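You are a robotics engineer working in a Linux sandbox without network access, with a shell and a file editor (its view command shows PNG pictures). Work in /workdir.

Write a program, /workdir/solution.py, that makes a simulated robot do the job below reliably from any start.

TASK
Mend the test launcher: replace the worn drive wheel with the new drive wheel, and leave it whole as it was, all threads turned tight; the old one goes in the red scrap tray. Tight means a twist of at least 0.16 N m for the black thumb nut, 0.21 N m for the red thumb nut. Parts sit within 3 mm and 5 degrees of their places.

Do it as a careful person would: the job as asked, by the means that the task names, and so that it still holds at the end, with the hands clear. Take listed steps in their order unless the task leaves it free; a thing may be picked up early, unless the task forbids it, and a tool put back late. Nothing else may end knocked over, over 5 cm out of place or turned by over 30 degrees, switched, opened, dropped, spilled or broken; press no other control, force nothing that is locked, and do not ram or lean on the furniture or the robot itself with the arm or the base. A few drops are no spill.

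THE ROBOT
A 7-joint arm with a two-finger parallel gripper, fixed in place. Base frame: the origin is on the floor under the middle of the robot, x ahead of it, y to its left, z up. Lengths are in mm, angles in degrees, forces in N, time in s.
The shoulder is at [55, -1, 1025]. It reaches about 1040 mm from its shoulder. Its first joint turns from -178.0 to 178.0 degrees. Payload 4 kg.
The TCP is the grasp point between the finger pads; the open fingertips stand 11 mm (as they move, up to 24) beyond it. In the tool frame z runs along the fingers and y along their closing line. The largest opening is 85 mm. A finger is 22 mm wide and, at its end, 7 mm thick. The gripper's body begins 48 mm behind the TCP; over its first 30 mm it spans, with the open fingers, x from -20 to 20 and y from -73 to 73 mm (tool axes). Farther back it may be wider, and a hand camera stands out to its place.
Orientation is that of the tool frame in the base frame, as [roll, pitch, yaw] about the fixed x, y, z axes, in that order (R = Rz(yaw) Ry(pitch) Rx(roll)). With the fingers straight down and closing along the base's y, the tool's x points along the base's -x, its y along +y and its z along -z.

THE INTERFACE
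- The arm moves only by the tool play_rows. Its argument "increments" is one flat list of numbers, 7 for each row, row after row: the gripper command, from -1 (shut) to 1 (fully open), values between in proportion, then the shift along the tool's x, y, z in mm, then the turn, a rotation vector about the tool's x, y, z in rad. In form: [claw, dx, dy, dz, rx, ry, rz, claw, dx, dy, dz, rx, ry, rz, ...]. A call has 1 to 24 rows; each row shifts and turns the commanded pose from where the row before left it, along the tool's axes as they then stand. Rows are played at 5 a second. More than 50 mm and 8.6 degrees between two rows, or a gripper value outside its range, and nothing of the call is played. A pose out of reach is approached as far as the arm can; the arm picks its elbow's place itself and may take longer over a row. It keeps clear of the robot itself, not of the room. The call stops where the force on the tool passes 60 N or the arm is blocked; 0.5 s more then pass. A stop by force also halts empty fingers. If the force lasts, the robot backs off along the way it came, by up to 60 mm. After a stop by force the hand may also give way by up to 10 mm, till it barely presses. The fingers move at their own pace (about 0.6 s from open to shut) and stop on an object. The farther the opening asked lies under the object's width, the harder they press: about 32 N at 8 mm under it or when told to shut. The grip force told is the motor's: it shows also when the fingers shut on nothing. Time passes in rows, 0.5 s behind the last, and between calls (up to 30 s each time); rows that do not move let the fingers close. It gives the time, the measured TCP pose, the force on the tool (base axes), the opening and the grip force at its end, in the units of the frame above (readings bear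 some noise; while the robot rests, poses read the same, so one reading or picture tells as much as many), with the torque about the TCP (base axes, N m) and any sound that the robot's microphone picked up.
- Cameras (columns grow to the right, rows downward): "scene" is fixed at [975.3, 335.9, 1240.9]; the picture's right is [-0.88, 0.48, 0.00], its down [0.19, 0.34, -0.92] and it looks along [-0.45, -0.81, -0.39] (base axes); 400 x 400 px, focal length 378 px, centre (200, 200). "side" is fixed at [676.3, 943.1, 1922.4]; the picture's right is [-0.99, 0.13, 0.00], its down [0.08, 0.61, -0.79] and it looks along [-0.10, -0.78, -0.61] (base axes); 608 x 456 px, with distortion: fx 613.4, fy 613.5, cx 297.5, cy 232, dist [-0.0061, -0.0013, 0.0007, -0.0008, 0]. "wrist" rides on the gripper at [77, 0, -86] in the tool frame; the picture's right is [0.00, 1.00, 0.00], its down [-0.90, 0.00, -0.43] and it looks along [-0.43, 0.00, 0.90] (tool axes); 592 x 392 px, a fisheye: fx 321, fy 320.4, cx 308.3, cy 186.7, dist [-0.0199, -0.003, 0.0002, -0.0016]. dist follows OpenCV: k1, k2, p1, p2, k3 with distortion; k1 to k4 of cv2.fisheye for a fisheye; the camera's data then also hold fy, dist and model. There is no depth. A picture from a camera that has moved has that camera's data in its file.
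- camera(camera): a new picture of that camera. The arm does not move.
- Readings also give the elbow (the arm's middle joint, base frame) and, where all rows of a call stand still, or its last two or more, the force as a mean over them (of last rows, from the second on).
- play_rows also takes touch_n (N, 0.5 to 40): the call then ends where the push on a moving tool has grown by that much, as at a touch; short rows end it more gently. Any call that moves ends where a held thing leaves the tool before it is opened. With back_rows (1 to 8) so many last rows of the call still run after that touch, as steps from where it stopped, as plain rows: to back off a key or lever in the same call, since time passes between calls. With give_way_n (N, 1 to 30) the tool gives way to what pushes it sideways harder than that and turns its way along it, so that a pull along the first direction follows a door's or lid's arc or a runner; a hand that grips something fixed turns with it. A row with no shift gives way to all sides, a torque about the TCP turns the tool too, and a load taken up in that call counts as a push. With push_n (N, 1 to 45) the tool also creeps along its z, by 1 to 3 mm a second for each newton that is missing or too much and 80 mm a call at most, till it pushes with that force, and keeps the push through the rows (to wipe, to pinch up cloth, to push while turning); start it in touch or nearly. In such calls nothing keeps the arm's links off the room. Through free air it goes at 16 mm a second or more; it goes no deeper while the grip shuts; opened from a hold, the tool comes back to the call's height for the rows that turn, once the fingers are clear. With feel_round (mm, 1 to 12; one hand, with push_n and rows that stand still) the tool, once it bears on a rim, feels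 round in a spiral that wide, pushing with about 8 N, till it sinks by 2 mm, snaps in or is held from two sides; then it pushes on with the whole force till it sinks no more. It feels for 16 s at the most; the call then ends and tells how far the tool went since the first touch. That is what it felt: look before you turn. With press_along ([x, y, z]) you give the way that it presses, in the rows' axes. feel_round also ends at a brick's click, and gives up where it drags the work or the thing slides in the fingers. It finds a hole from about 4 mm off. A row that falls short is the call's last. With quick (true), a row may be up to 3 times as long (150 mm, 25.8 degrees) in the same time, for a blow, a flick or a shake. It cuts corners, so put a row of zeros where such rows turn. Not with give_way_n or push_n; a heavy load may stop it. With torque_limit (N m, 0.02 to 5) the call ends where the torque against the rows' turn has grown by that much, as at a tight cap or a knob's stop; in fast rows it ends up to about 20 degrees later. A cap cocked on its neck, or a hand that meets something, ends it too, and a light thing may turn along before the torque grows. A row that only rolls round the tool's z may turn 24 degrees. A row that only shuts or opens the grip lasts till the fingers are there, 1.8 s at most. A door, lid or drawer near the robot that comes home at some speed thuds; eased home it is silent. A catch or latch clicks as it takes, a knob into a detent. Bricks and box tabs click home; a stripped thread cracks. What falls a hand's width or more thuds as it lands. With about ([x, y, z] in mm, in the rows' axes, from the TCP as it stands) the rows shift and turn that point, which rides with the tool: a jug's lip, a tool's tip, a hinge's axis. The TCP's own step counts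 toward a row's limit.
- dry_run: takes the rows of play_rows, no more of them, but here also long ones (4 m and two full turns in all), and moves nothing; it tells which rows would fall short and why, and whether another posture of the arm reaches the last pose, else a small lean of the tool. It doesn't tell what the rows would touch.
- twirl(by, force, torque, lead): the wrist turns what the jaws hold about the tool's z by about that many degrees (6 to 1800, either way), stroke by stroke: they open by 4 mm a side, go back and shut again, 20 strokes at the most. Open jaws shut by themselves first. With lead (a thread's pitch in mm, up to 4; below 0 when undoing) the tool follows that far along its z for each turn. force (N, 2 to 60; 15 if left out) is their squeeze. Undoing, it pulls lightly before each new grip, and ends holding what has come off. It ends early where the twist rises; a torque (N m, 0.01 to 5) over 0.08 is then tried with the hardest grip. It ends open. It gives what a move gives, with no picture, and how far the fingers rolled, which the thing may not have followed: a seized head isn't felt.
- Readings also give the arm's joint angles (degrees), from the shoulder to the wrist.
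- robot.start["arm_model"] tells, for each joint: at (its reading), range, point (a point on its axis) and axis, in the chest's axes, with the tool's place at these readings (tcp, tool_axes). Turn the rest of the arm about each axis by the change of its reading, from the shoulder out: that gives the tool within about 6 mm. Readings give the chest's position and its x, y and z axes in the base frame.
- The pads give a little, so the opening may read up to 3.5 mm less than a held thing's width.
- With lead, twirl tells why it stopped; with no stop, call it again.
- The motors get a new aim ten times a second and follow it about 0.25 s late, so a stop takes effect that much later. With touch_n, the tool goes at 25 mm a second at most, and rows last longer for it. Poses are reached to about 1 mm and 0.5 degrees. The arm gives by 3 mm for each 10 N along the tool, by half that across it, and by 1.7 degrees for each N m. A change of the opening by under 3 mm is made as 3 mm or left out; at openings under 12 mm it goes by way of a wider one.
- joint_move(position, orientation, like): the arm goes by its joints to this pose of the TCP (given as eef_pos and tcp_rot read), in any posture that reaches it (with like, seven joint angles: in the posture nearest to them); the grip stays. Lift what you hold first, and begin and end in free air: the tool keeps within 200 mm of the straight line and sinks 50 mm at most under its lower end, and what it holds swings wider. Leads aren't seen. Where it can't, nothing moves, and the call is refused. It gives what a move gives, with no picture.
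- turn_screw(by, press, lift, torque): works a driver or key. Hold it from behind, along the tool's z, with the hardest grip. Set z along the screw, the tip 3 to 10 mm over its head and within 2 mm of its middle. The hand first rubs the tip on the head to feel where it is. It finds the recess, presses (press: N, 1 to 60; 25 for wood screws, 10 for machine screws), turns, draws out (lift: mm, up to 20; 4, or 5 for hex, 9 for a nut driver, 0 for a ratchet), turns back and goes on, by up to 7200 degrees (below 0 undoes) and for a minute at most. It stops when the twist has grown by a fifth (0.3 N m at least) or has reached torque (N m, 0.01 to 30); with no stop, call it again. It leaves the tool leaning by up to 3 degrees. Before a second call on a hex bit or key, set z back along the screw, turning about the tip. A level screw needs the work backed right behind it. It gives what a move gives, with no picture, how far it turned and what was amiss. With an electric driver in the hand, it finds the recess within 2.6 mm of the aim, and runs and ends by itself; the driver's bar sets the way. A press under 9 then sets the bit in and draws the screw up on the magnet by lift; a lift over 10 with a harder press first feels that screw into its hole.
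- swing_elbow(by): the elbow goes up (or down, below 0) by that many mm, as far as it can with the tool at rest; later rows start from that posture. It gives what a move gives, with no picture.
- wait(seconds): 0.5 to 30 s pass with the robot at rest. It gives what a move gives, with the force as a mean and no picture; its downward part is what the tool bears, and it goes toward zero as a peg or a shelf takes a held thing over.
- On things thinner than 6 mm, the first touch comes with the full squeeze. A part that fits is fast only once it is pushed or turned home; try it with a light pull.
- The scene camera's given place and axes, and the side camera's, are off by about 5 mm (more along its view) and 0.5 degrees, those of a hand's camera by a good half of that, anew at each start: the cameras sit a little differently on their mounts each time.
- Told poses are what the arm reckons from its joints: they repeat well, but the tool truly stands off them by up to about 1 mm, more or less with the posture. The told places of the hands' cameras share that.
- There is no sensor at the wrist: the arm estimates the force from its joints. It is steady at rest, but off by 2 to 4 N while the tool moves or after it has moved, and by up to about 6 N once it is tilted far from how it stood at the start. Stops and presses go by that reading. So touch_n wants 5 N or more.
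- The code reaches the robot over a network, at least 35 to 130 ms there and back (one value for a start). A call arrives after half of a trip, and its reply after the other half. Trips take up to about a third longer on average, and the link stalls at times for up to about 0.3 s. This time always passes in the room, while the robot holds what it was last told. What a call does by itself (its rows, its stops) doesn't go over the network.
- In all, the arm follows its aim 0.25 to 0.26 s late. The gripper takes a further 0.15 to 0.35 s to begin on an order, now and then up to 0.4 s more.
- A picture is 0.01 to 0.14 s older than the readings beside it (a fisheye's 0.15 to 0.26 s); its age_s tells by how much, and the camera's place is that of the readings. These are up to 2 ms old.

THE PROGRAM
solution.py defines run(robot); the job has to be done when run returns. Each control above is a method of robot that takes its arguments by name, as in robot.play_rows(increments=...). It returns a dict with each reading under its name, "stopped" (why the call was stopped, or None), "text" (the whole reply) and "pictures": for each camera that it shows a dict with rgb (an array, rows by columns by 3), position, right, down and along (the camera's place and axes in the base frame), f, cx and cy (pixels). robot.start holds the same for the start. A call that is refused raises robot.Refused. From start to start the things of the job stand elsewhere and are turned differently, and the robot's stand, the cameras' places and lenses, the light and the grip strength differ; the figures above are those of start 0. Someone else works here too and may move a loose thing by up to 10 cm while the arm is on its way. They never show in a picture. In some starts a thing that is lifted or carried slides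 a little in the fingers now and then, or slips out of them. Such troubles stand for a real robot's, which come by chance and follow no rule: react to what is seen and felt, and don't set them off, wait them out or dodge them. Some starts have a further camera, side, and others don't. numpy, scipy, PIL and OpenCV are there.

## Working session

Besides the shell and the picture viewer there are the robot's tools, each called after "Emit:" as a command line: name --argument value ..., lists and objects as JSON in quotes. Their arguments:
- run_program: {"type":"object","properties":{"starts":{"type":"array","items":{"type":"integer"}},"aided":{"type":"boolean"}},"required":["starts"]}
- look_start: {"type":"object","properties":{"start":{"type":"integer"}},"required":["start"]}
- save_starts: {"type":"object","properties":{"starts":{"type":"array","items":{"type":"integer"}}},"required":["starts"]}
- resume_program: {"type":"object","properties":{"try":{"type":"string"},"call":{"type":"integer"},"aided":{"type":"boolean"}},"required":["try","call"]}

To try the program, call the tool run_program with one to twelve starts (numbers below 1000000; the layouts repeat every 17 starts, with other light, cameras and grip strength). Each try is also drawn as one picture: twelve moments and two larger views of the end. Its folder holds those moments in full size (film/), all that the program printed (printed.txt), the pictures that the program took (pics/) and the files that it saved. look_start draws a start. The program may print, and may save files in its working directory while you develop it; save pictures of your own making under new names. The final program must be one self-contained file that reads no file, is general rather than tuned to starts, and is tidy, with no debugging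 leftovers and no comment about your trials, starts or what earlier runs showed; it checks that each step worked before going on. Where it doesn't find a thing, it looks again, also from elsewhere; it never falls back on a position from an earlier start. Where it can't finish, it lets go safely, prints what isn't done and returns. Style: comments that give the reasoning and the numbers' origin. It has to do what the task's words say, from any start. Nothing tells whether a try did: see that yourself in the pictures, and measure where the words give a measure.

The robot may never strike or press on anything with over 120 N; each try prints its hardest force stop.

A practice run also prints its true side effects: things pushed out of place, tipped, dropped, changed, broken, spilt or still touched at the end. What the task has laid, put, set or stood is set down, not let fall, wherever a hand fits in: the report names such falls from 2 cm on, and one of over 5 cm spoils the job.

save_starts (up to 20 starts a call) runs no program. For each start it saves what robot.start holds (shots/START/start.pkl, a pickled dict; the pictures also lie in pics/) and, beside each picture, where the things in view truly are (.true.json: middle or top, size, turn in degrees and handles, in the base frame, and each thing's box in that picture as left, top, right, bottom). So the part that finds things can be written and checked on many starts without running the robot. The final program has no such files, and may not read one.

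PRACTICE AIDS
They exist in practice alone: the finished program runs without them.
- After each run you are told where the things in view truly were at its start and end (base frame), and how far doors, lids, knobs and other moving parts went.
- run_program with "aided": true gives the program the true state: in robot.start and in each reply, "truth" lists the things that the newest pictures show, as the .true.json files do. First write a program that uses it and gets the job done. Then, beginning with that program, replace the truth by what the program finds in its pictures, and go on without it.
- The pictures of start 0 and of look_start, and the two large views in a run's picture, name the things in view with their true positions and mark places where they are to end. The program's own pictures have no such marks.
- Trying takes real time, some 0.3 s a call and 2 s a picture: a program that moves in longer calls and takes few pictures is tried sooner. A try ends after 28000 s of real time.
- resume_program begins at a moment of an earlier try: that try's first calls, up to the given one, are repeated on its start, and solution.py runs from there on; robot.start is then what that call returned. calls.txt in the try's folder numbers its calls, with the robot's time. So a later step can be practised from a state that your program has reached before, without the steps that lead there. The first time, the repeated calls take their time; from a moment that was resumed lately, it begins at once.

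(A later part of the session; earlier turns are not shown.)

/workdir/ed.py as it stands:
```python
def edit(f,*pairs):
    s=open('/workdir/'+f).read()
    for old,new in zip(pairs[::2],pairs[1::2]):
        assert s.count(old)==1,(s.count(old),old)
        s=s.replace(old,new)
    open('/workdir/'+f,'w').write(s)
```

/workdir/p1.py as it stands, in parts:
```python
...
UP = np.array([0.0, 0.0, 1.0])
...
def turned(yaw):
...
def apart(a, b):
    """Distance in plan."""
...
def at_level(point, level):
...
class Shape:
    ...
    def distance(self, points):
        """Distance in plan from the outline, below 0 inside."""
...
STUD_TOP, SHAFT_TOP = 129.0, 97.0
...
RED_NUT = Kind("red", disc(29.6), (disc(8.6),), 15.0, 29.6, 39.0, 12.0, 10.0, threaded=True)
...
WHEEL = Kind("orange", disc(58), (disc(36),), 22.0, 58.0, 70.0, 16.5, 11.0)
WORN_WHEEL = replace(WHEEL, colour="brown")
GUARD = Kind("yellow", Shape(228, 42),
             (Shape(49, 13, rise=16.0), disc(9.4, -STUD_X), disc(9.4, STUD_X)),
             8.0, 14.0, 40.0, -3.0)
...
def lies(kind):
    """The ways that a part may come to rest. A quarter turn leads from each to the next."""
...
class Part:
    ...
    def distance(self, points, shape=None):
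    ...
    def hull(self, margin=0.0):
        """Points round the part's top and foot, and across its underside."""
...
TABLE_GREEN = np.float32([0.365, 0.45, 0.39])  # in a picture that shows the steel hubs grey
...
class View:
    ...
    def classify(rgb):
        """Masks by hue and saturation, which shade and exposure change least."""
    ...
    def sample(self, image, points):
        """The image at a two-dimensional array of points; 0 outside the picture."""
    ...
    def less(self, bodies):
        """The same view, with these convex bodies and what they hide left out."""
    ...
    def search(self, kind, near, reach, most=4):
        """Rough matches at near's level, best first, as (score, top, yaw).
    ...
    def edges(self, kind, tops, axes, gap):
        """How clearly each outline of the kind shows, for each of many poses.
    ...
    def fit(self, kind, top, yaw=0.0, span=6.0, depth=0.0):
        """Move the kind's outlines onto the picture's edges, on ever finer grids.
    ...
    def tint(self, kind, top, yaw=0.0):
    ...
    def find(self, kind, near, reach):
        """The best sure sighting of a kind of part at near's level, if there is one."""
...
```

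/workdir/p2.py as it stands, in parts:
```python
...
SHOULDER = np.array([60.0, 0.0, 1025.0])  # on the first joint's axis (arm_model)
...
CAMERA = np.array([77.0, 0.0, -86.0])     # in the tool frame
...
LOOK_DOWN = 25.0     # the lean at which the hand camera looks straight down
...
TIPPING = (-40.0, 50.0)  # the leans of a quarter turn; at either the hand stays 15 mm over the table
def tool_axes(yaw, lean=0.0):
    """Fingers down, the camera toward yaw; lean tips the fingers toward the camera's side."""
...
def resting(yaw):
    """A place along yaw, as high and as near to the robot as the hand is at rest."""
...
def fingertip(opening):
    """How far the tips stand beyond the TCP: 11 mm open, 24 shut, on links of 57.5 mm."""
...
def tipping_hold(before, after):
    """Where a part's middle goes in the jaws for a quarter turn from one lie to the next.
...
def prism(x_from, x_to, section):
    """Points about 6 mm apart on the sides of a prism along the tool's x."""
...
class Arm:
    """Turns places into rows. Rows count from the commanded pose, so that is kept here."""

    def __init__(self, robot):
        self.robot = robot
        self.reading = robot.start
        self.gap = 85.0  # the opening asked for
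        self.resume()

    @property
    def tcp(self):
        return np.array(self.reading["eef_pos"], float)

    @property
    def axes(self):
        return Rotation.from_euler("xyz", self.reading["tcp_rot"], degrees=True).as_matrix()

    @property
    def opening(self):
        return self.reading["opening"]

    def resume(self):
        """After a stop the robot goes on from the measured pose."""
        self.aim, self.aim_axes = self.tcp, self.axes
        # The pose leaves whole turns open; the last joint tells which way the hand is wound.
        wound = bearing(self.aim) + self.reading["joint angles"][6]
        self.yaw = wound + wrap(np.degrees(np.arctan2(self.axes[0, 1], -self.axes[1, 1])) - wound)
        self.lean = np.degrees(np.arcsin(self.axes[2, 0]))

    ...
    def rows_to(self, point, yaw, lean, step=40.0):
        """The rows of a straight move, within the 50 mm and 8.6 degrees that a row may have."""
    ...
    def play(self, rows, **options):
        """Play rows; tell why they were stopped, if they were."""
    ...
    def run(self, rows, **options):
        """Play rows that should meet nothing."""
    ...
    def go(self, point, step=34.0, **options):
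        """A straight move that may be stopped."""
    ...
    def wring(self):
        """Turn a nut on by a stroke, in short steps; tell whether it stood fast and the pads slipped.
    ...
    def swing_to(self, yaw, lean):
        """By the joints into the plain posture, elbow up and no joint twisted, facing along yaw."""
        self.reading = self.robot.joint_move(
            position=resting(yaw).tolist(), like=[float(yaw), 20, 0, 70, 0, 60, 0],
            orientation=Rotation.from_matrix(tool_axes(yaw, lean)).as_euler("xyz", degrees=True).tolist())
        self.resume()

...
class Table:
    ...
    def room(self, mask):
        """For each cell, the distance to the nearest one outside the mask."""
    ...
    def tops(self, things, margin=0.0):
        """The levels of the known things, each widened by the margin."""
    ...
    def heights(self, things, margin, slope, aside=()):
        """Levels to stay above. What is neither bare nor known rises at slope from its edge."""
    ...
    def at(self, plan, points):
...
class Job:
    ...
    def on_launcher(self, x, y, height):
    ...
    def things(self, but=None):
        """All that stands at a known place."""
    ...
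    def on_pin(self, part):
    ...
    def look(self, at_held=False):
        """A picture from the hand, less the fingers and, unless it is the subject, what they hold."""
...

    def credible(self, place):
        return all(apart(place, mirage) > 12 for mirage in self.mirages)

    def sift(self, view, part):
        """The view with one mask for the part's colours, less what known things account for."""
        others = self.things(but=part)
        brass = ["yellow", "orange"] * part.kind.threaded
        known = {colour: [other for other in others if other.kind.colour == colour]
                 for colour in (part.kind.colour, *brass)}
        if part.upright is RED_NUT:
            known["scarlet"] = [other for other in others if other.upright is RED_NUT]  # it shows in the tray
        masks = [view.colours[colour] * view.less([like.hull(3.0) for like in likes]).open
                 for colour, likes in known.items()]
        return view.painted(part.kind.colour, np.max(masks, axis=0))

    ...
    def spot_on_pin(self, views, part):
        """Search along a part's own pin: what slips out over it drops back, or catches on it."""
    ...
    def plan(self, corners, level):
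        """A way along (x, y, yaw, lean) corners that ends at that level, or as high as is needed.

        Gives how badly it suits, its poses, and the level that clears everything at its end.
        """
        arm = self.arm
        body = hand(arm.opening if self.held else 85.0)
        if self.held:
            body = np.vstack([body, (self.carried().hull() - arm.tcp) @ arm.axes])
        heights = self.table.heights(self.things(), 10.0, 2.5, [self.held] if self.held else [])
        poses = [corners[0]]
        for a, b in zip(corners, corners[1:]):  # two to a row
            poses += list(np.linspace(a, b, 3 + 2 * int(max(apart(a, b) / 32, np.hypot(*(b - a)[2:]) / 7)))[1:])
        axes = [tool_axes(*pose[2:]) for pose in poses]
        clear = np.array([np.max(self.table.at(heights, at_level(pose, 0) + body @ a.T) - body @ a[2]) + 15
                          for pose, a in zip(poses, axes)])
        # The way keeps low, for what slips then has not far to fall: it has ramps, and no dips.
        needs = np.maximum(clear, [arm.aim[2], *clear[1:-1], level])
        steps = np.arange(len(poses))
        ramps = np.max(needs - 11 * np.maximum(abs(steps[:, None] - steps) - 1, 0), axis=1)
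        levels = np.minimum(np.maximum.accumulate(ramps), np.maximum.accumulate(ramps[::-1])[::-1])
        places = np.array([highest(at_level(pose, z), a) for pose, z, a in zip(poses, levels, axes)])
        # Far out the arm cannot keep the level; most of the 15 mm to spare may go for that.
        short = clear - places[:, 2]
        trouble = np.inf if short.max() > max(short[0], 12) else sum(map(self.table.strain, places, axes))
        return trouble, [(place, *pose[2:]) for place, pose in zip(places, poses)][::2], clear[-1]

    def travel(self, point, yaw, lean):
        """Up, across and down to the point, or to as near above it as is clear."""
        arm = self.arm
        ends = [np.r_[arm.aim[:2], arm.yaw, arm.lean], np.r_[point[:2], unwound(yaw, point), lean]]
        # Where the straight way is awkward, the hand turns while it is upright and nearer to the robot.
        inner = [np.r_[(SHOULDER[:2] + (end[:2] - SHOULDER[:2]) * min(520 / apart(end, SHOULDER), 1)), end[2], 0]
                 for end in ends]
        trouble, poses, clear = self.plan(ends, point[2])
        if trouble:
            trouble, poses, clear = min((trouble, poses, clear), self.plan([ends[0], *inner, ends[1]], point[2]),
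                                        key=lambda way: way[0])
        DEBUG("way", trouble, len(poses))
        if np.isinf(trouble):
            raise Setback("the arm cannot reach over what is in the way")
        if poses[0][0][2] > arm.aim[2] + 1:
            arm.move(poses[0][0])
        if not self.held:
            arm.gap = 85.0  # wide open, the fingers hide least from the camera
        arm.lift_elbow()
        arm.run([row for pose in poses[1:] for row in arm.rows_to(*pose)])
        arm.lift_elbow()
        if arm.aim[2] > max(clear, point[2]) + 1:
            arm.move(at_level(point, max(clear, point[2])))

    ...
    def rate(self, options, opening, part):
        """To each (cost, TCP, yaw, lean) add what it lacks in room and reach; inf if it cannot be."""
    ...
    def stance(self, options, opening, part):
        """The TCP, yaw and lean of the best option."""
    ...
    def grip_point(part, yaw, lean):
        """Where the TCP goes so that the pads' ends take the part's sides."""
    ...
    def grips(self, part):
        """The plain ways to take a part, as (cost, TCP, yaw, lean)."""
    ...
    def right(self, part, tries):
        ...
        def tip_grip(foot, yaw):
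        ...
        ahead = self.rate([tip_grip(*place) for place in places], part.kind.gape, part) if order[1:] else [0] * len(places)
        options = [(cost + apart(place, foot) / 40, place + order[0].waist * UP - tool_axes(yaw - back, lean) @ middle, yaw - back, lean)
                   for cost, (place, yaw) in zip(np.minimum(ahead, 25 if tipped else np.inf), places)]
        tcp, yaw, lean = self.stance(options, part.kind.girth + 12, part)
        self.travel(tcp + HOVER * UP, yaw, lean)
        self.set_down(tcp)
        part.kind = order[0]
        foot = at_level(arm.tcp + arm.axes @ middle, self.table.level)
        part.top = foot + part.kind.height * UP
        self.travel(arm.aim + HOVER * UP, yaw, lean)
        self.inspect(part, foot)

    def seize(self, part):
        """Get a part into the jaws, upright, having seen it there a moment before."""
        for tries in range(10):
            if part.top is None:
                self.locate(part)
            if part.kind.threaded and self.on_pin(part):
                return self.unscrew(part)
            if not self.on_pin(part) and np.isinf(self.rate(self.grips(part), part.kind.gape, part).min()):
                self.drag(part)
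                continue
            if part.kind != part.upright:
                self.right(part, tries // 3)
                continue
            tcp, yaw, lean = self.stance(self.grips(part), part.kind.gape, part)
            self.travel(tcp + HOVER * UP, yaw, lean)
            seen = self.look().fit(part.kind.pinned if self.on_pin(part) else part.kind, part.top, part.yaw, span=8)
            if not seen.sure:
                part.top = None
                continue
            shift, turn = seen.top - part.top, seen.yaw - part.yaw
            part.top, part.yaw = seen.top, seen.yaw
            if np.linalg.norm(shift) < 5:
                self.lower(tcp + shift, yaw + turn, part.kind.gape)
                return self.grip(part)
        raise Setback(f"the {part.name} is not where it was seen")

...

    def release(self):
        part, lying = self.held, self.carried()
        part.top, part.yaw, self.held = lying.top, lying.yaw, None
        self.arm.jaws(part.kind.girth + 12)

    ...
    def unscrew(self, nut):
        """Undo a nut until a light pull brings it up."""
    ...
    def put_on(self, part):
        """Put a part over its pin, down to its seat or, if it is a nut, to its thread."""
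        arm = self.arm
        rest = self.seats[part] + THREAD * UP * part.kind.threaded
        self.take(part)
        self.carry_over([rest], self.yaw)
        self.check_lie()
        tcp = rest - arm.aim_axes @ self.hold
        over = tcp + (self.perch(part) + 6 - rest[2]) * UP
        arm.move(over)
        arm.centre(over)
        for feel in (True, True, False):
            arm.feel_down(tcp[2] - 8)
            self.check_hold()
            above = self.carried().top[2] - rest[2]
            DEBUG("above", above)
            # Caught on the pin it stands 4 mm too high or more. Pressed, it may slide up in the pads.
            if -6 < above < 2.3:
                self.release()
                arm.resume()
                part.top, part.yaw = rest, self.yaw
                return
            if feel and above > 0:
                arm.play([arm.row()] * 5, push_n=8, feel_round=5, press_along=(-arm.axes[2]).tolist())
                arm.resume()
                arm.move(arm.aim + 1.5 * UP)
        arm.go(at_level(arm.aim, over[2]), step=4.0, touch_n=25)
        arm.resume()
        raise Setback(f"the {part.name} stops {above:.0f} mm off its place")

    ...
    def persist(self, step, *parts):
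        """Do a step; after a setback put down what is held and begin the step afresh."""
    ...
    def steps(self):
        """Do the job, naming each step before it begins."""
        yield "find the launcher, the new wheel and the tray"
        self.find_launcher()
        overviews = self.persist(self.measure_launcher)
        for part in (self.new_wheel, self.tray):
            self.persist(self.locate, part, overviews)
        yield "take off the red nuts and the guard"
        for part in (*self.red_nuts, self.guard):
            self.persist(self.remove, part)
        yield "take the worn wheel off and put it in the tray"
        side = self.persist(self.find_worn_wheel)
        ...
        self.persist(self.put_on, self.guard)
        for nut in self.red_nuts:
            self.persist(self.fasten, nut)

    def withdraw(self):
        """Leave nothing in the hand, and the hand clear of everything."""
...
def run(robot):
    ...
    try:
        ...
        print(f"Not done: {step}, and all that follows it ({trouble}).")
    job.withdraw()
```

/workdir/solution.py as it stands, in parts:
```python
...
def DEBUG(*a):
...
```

```bash
cd /workdir
cp p1.py v/p1_038.py; cp p2.py v/p2_038.py
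python3 - <<'E'
from ed import edit
edit('p2.py', '''        for nut in self.red_nuts:
            self.persist(self.fasten, nut)
''', '''        # Each red nut draws the guard down and so eases the other: they are gone over twice.
        for nut in self.red_nuts * 2:
            self.persist(self.fasten, nut)
''')
L=[l for l in open('p2.py') if not l.strip().startswith('DEBUG(')]
open('p2.py','w').write(''.join(L))
E
cat p1.py p2.py > solution.py; wc -l solution.py; awk 'length>104{print FILENAME":"FNR": "$0}' p1.py p2.py; python3 -m pyflakes solution.py 2>&1 | head
```

```text
1463 solution.py
p1.py:220:         self.colours = self.classify(rgb * TABLE_GREEN / np.median(table, axis=0) if len(table) > 2000 else rgb)
p1.py:372:         fits = [self.fit(kind, top, yaw + turn, 8.0) for _, top, yaw in self.search(kind, near, reach, 2)
p2.py:88:     return np.array([(x, *yz) for x in np.linspace(x_from, x_to, int((x_to - x_from) / 6) + 2) for yz in ring])
p2.py:95:             prism(-14, 14, [(y + 2, z - 35), (y + 14, z - 33), (y + 32, z - 47), (y + 32, z - 57), (y + 2, z - 53)]),
p2.py:104:     boxes = ((33, 102, 25, -74, -115), (-68, -33, 24, -76, -118), (33, 82, 48, -130, -160), (-44, 44, 44, -100, -360))
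p2.py:105:     bodies = [prism(x_from, x_to, [(-y, near), (y, near), (y, far), (-y, far)]) for x_from, x_to, y, near, far in boxes]
p2.py:177:         self.run(self.rows_to(point, self.yaw if yaw is None else yaw, self.lean if lean is None else lean, step), **options)
p2.py:229:             orientation=Rotation.from_matrix(tool_axes(yaw, lean)).as_euler("xyz", degrees=True).tolist())
p2.py:258:         seen = steep & (view.sample(view.less([thing.hull(3.0) for thing in things]).open, self.points) > 0.99)
p2.py:260:         self.bounds = cv2.convexHull(np.float32([SHOULDER, *self.points[self.room(self.bare) > 10]])[:, :2].copy())
p2.py:269:         return int(np.linalg.norm(wrist - SHOULDER) < 280 or forward < 90 or bend < 15 or abs(roll) > 150)
p2.py:294:         return np.maximum(self.tops(things, margin), self.level + np.minimum(slope * depth, self.TALLEST))
p2.py:370:         self.frame = [Part("launcher", kind, self.on_launcher(x, 0, kind.height), self.yaw) for kind, x in bodies]
p2.py:386:         return self.table.level + (STUD_TOP if part.upright in (GUARD, RED_NUT) else SHAFT_TOP) + part.upright.height
p2.py:505:             known["scarlet"] = [other for other in others if other.upright is RED_NUT]  # it shows in the tray
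p2.py:527:                         found.append((score * (1 if level == table.level else 0.7), at_level(top, level)))
p2.py:537:         options = [(rise / 2, foot + (part.kind.height + rise) * UP - tool_axes(yaw, LOOK_DOWN) @ CAMERA, yaw, LOOK_DOWN)
p2.py:543:         sightings = {kind: view.find(kind, foot + kind.height * UP, 25.0) for kind in lies(part.upright)}
p2.py:560:         top = tops[np.argmax(np.nansum([view.edges(kind, tops, axes, 1.5) for view in views], axis=(0, 1)))]
p2.py:574:             if views and part in self.seats and self.credible(self.seats[part]) and self.spot_on_pin(views, part):
p2.py:586:             wear = [view.tint(WORN_WHEEL, wheel.top) - view.tint(WHEEL, wheel.top) for wheel in self.wheels]
p2.py:605:             poses += list(np.linspace(a, b, 3 + 2 * int(max(apart(a, b) / 32, np.hypot(*(b - a)[2:]) / 7)))[1:])
p2.py:607:         clear = np.array([np.max(self.table.at(heights, at_level(pose, 0) + body @ a.T) - body @ a[2]) + 15
p2.py:617:         trouble = np.inf if short.max() > max(short[0], 12) else sum(map(self.table.strain, places, axes))
p2.py:625:         inner = [np.r_[(SHOULDER[:2] + (end[:2] - SHOULDER[:2]) * min(520 / apart(end, SHOULDER), 1)), end[2], 0]
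p2.py:629:             trouble, poses, clear = min((trouble, poses, clear), self.plan([ends[0], *inner, ends[1]], point[2]),
p2.py:659:         grades = [self.table.heights(self.things(but=part), margin, slope, [part] * (part.top is not None))
p2.py:669:                 grade = sum(np.all(points[:, 2] > self.table.at(heights, points) - 1) for heights in grades)
p2.py:697:         ways = itertools.product(self.yaws(part.kind, part.yaw), (0, 8, 15, 22, 30, -8, -15, -25), (0, 7, -7))
p2.py:699:         return [(abs(lean) + 6 * abs(aside), self.grip_point(part, yaw, lean) + aside * turned(yaw)[:, 0], yaw, lean)
p2.py:711:         options = [(abs(lean), crown - tool_axes(yaw, lean) @ [-11 * np.sign(lean), 0, fingertip(0)], yaw, lean)
p2.py:714:         tcp, yaw, lean = self.stance([(cost, *option[1:]) for cost, option in zip(costs, options)], 0.0, part)
p2.py:719:             arm.play(arm.rows_to(arm.aim + way, arm.yaw, arm.lean, 3.0), push_n=7, press_along=(-arm.axes[2]).tolist())
p2.py:734:             return 0, foot + order[0].waist * UP - tool_axes(yaw, TIPPING[0]) @ tipping_hold(*order[:2]), yaw, TIPPING[0]
p2.py:737:         yaws = [part.yaw] if part.kind.face.arched and part.kind.threaded else self.yaws(part.kind, part.yaw)
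p2.py:738:         options = [tip_grip(foot, yaw) for yaw in yaws] + [(25 + 40 * tries + cost, *rest) for cost, *rest in self.grips(part)]
p2.py:752:         ahead = self.rate([tip_grip(*place) for place in places], part.kind.gape, part) if order[1:] else [0] * len(places)
p2.py:753:         options = [(cost + apart(place, foot) / 40, place + order[0].waist * UP - tool_axes(yaw - back, lean) @ middle, yaw - back, lean)
p2.py:771:             if not self.on_pin(part) and np.isinf(self.rate(self.grips(part), part.kind.gape, part).min()):
p2.py:779:             seen = self.look().fit(part.kind.pinned if self.on_pin(part) else part.kind, part.top, part.yaw, span=8)
p2.py:930:         return low and self.tray.top is not None and self.tray.distance(wheel.top) < -wheel.kind.girth / 2
p2.py:1076:         print("Done: the new wheel is in, the launcher is whole and tight, the worn wheel is in the tray.")
python3.13: No module named pyflakes
```

```bash
cd /workdir && python3 - <<'E'
from ed import edit
edit('p1.py',
'''        self.colours = self.classify(rgb * TABLE_GREEN / np.median(table, axis=0) if len(table) > 2000 else rgb)
''', '''        if len(table) > 2000:
            rgb = rgb * TABLE_GREEN / np.median(table, axis=0)
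        self.colours = self.classify(rgb)
''',
'''        fits = [self.fit(kind, top, yaw + turn, 8.0) for _, top, yaw in self.search(kind, near, reach, 2)
''', '''        fits = [self.fit(kind, top, yaw + turn, 8.0)
                for _, top, yaw in self.search(kind, near, reach, 2)
''')
edit('p2.py',
'''    return np.array([(x, *yz) for x in np.linspace(x_from, x_to, int((x_to - x_from) / 6) + 2) for yz in ring])
''', '''    slices = np.linspace(x_from, x_to, int((x_to - x_from) / 6) + 2)
    return np.array([(x, *yz) for x in slices for yz in ring])
''',
'''            prism(-14, 14, [(y + 2, z - 35), (y + 14, z - 33), (y + 32, z - 47), (y + 32, z - 57), (y + 2, z - 53)]),
''', '''            prism(-14, 14, [(y + 2, z - 35), (y + 14, z - 33), (y + 32, z - 47),
                            (y + 32, z - 57), (y + 2, z - 53)]),
''',
'''    boxes = ((33, 102, 25, -74, -115), (-68, -33, 24, -76, -118), (33, 82, 48, -130, -160), (-44, 44, 44, -100, -360))
    bodies = [prism(x_from, x_to, [(-y, near), (y, near), (y, far), (-y, far)]) for x_from, x_to, y, near, far in boxes]
''', '''    boxes = ((33, 102, 25, -74, -115), (-68, -33, 24, -76, -118),
             (33, 82, 48, -130, -160), (-44, 44, 44, -100, -360))
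    bodies = [prism(x_from, x_to, [(-y, near), (y, near), (y, far), (-y, far)])
              for x_from, x_to, y, near, far in boxes]
''',
'''        self.run(self.rows_to(point, self.yaw if yaw is None else yaw, self.lean if lean is None else lean, step), **options)
''', '''        yaw, lean = self.yaw if yaw is None else yaw, self.lean if lean is None else lean
        self.run(self.rows_to(point, yaw, lean, step), **options)
''',
'''        self.reading = self.robot.joint_move(
            position=resting(yaw).tolist(), like=[float(yaw), 20, 0, 70, 0, 60, 0],
            orientation=Rotation.from_matrix(tool_axes(yaw, lean)).as_euler("xyz", degrees=True).tolist())
''', '''        angles = Rotation.from_matrix(tool_axes(yaw, lean)).as_euler("xyz", degrees=True)
        self.reading = self.robot.joint_move(position=resting(yaw).tolist(), orientation=angles.tolist(),
                                             like=[float(yaw), 20, 0, 70, 0, 60, 0])
''',
'''        seen = steep & (view.sample(view.less([thing.hull(3.0) for thing in things]).open, self.points) > 0.99)
''', '''        between = view.less([thing.hull(3.0) for thing in things]).open
        seen = steep & (view.sample(between, self.points) > 0.99)
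''',
'''        self.bounds = cv2.convexHull(np.float32([SHOULDER, *self.points[self.room(self.bare) > 10]])[:, :2].copy())
''', '''        inside = np.float32([SHOULDER, *self.points[self.room(self.bare) > 10]])
        self.bounds = cv2.convexHull(inside[:, :2].copy())
''',
'''        return int(np.linalg.norm(wrist - SHOULDER) < 280 or forward < 90 or bend < 15 or abs(roll) > 150)
''', '''        folded = np.linalg.norm(wrist - SHOULDER) < 280
        return int(folded or forward < 90 or bend < 15 or abs(roll) > 150)
''',
'''        return np.maximum(self.tops(things, margin), self.level + np.minimum(slope * depth, self.TALLEST))
''', '''        feared = self.level + np.minimum(slope * depth, self.TALLEST)
        return np.maximum(self.tops(things, margin), feared)
''',
'''        self.frame = [Part("launcher", kind, self.on_launcher(x, 0, kind.height), self.yaw) for kind, x in bodies]
''', '''        self.frame = [Part("launcher", kind, self.on_launcher(x, 0, kind.height), self.yaw)
                      for kind, x in bodies]
''',
'''        return self.table.level + (STUD_TOP if part.upright in (GUARD, RED_NUT) else SHAFT_TOP) + part.upright.height
''', '''        pin = STUD_TOP if part.upright in (GUARD, RED_NUT) else SHAFT_TOP
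        return self.table.level + pin + part.upright.height
''',
'''        if part.upright is RED_NUT:
            known["scarlet"] = [other for other in others if other.upright is RED_NUT]  # it shows in the tray
''', '''        if part.upright is RED_NUT:  # its own shade of red shows even in the red tray
            known["scarlet"] = [other for other in others if other.upright is RED_NUT]
''',
'''                        found.append((score * (1 if level == table.level else 0.7), at_level(top, level)))
''', '''                        likelihood = 1.0 if level == table.level else 0.7
                        found.append((score * likelihood, at_level(top, level)))
''',
'''        options = [(rise / 2, foot + (part.kind.height + rise) * UP - tool_axes(yaw, LOOK_DOWN) @ CAMERA, yaw, LOOK_DOWN)
''', '''        top = foot + part.kind.height * UP
        options = [(rise / 2, top + rise * UP - tool_axes(yaw, LOOK_DOWN) @ CAMERA, yaw, LOOK_DOWN)
''',
'''        sightings = {kind: view.find(kind, foot + kind.height * UP, 25.0) for kind in lies(part.upright)}
''', '''        sightings = {kind: view.find(kind, foot + kind.height * UP, 25.0)
                     for kind in lies(part.upright)}
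''',
'''        top = tops[np.argmax(np.nansum([view.edges(kind, tops, axes, 1.5) for view in views], axis=(0, 1)))]
''', '''        clearness = np.nansum([view.edges(kind, tops, axes, 1.5) for view in views], axis=(0, 1))
        top = tops[np.argmax(clearness)]
''',
'''            if views and part in self.seats and self.credible(self.seats[part]) and self.spot_on_pin(views, part):
''', '''            has_pin = part in self.seats and self.credible(self.seats[part])
            if views and has_pin and self.spot_on_pin(views, part):
''',
'''            wear = [view.tint(WORN_WHEEL, wheel.top) - view.tint(WHEEL, wheel.top) for wheel in self.wheels]
''', '''            wear = [view.tint(WORN_WHEEL, wheel.top) - view.tint(WHEEL, wheel.top)
                    for wheel in self.wheels]
''',
'''        for a, b in zip(corners, corners[1:]):  # two to a row
            poses += list(np.linspace(a, b, 3 + 2 * int(max(apart(a, b) / 32, np.hypot(*(b - a)[2:]) / 7)))[1:])
''', '''        for a, b in zip(corners, corners[1:]):
            rows = 1 + int(max(apart(a, b) / 32, np.hypot(*(b - a)[2:]) / 7))
            poses += list(np.linspace(a, b, 2 * rows + 1)[1:])  # each row is checked midway too
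''',
'''        clear = np.array([np.max(self.table.at(heights, at_level(pose, 0) + body @ a.T) - body @ a[2]) + 15
                          for pose, a in zip(poses, axes)])
''', '''        bodies = [at_level(pose, 0) + body @ a.T for pose, a in zip(poses, axes)]
        clear = np.array([np.max(self.table.at(heights, b) - b[:, 2]) + 15 for b in bodies])
''',
'''        trouble = np.inf if short.max() > max(short[0], 12) else sum(map(self.table.strain, places, axes))
''', '''        blocked = short.max() > max(short[0], 12)
        trouble = np.inf if blocked else sum(map(self.table.strain, places, axes))
''',
'''        # Where the straight way is awkward, the hand turns while it is upright and nearer to the robot.
        inner = [np.r_[(SHOULDER[:2] + (end[:2] - SHOULDER[:2]) * min(520 / apart(end, SHOULDER), 1)), end[2], 0]
                 for end in ends]
        trouble, poses, clear = self.plan(ends, point[2])
        if trouble:
            trouble, poses, clear = min((trouble, poses, clear), self.plan([ends[0], *inner, ends[1]], point[2]),
                                        key=lambda way: way[0])
''', '''        ways = [self.plan(ends, point[2])]
        if ways[0][0]:
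            # The straight way is awkward; the hand may turn while upright and nearer to the robot.
            hub = SHOULDER[:2]
            inner = [np.r_[hub + (end[:2] - hub) * min(520 / apart(end, hub), 1), end[2], 0]
                     for end in ends]
            ways.append(self.plan([ends[0], *inner, ends[1]], point[2]))
        trouble, poses, clear = min(ways, key=lambda way: way[0])
''',
'''        grades = [self.table.heights(self.things(but=part), margin, slope, [part] * (part.top is not None))
''', '''        others, itself = self.things(but=part), [part] * (part.top is not None)
        grades = [self.table.heights(others, margin, slope, itself)
''',
'''                grade = sum(np.all(points[:, 2] > self.table.at(heights, points) - 1) for heights in grades)
''', '''                grade = sum(np.all(points[:, 2] > self.table.at(plan, points) - 1) for plan in grades)
''',
'''        ways = itertools.product(self.yaws(part.kind, part.yaw), (0, 8, 15, 22, 30, -8, -15, -25), (0, 7, -7))
        # Beside a wall the pads may have to take it off their middle.
        return [(abs(lean) + 6 * abs(aside), self.grip_point(part, yaw, lean) + aside * turned(yaw)[:, 0], yaw, lean)
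                for yaw, lean, aside in ways]
''', '''        leans = (0, 8, 15, 22, 30, -8, -15, -25)
        asides = (0, 7, -7)  # beside a wall the pads may have to take it off their middle
        return [(abs(lean) + 6 * abs(aside),
                 self.grip_point(part, yaw, lean) + aside * turned(yaw)[:, 0], yaw, lean)
                for yaw, lean, aside in itertools.product(self.yaws(part.kind, part.yaw), leans, asides)]
''',
'''        options = [(abs(lean), crown - tool_axes(yaw, lean) @ [-11 * np.sign(lean), 0, fingertip(0)], yaw, lean)
                   for yaw in self.yaws(WHEEL, 0) for lean in (0, 15, -15, 30)]
        costs = self.rate([(cost, tcp + way, yaw, lean) for cost, tcp, yaw, lean in options], 0.0, part)
        tcp, yaw, lean = self.stance([(cost, *option[1:]) for cost, option in zip(costs, options)], 0.0, part)
''', '''        poses = [(crown - tool_axes(yaw, lean) @ [-11 * np.sign(lean), 0, fingertip(0)], yaw, lean)
                 for yaw in self.yaws(WHEEL, 0) for lean in (0, 15, -15, 30)]
        # There must be room for the hand at both ends of the way.
        costs = self.rate([(abs(lean), tcp + way, yaw, lean) for tcp, yaw, lean in poses], 0.0, part)
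        tcp, yaw, lean = self.stance([(cost, *pose) for cost, pose in zip(costs, poses)], 0.0, part)
''',
'''            arm.play(arm.rows_to(arm.aim + way, arm.yaw, arm.lean, 3.0), push_n=7, press_along=(-arm.axes[2]).tolist())
''', '''            arm.go(arm.aim + way, step=3.0, push_n=7, press_along=arm.down)
''',
'''push_n=8, feel_round=5, press_along=(-arm.axes[2]).tolist())''', '''push_n=8, feel_round=5, press_along=arm.down)''',
'''    def resume(self):''', '''    @property
    def down(self):
        """Straight down, in the tool's axes."""
        return (-self.axes[2]).tolist()

    def resume(self):''',
'''            return 0, foot + order[0].waist * UP - tool_axes(yaw, TIPPING[0]) @ tipping_hold(*order[:2]), yaw, TIPPING[0]
''', '''            hold = tool_axes(yaw, TIPPING[0]) @ tipping_hold(*order[:2])
            return 0, foot + order[0].waist * UP - hold, yaw, TIPPING[0]
''',
'''        yaws = [part.yaw] if part.kind.face.arched and part.kind.threaded else self.yaws(part.kind, part.yaw)
        options = [tip_grip(foot, yaw) for yaw in yaws] + [(25 + 40 * tries + cost, *rest) for cost, *rest in self.grips(part)]
''', '''        one_way = part.kind.face.arched and part.kind.threaded
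        yaws = [part.yaw] if one_way else self.yaws(part.kind, part.yaw)
        options = [tip_grip(foot, yaw) for yaw in yaws]
        options += [(25 + 40 * tries + cost, *pose) for cost, *pose in self.grips(part)]
''',
'''        ahead = self.rate([tip_grip(*place) for place in places], part.kind.gape, part) if order[1:] else [0] * len(places)
        options = [(cost + apart(place, foot) / 40, place + order[0].waist * UP - tool_axes(yaw - back, lean) @ middle, yaw - back, lean)
''', '''        ahead = np.zeros(len(places))
        if order[1:]:
            ahead = self.rate([tip_grip(*place) for place in places], part.kind.gape, part)
        options = [(cost + apart(place, foot) / 40,
                    place + order[0].waist * UP - tool_axes(yaw - back, lean) @ middle, yaw - back, lean)
''',
'''            if part.kind.threaded and self.on_pin(part):
                return self.unscrew(part)
            if not self.on_pin(part) and np.isinf(self.rate(self.grips(part), part.kind.gape, part).min()):
''', '''            pinned = self.on_pin(part)
            if pinned and part.kind.threaded:
                return self.unscrew(part)
            if not pinned and np.isinf(self.rate(self.grips(part), part.kind.gape, part).min()):
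''',
'''            seen = self.look().fit(part.kind.pinned if self.on_pin(part) else part.kind, part.top, part.yaw, span=8)
''', '''            seen = self.look().fit(part.kind.pinned if pinned else part.kind, part.top, part.yaw, span=8)
''',
'''        return low and self.tray.top is not None and self.tray.distance(wheel.top) < -wheel.kind.girth / 2
''', '''        inside = self.tray.top is not None and self.tray.distance(wheel.top) < -wheel.kind.girth / 2
        return low and inside
''',
'''        print("Done: the new wheel is in, the launcher is whole and tight, the worn wheel is in the tray.")
''', '''        print("Done: the launcher is whole and tight with its new wheel; the worn one is in the tray.")
''',
'''    job.withdraw()
''', '''    try:
        job.withdraw()
    except robot.Refused as trouble:
        print(f"Not done: taking the hand clear ({trouble}).")
''',
'''    def credible(self, place):
''', '''    def credible(self, place):
        """Whether the jaws have not already found this place empty."""
''',
'''    def release(self):
''', '''    def release(self):
        """Open the jaws, and note where the part now stands."""
''')
E
cat p1.py p2.py > solution.py; python3 - <<'E'
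import ast,re
src=open('/workdir/solution.py').read(); t=ast.parse(src)
print(max(map(len,src.splitlines())))
# names defined but never used
defs=[n.name for n in ast.walk(t) if isinstance(n,(ast.FunctionDef,ast.ClassDef))]+[x.id for n in t.body if isinstance(n,ast.Assign) for tg in n.targets for x in ast.walk(tg) if isinstance(x,ast.Name)]
print([d for d in defs if len(re.findall(r'\b'+d+r'\b',src))<2])
import builtins,symtable
top=symtable.symtable(src,'s','exec'); g={s.get_name() for s in top.get_symbols() if s.is_assigned() or s.is_imported() or s.is_namespace()}
def walk(tb):
    for s in tb.get_symbols():
        if s.is_global() and s.get_name() not in g and not hasattr(builtins,s.get_name()): print('undefined',s.get_name(),tb.get_name())
    for c in tb.get_children(): walk(c)
walk(top)
E
grep -n -i "debug\|start [0-9]\|trial\|open(" solution.py; sed -n 1,12p solution.py
```

```text
105
['__post_init__']
"""Mend the test launcher: swap its worn drive wheel for the new one.

The red nuts, the guard and the worn wheel's black nut come off and wait on the
table. The worn wheel is set down in the scrap tray, the new one goes onto its
shaft, and the other parts go back on in reverse order and are turned tight.

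Lengths are in mm, angles in degrees, places in the base frame. The parts' sizes
were measured on the parts; every place is found anew with the cameras.
"""
import contextlib
import copy
import itertools
```

```bash
cd /workdir && cp solution.py v/final_039.py
```

```text
(no output)
```

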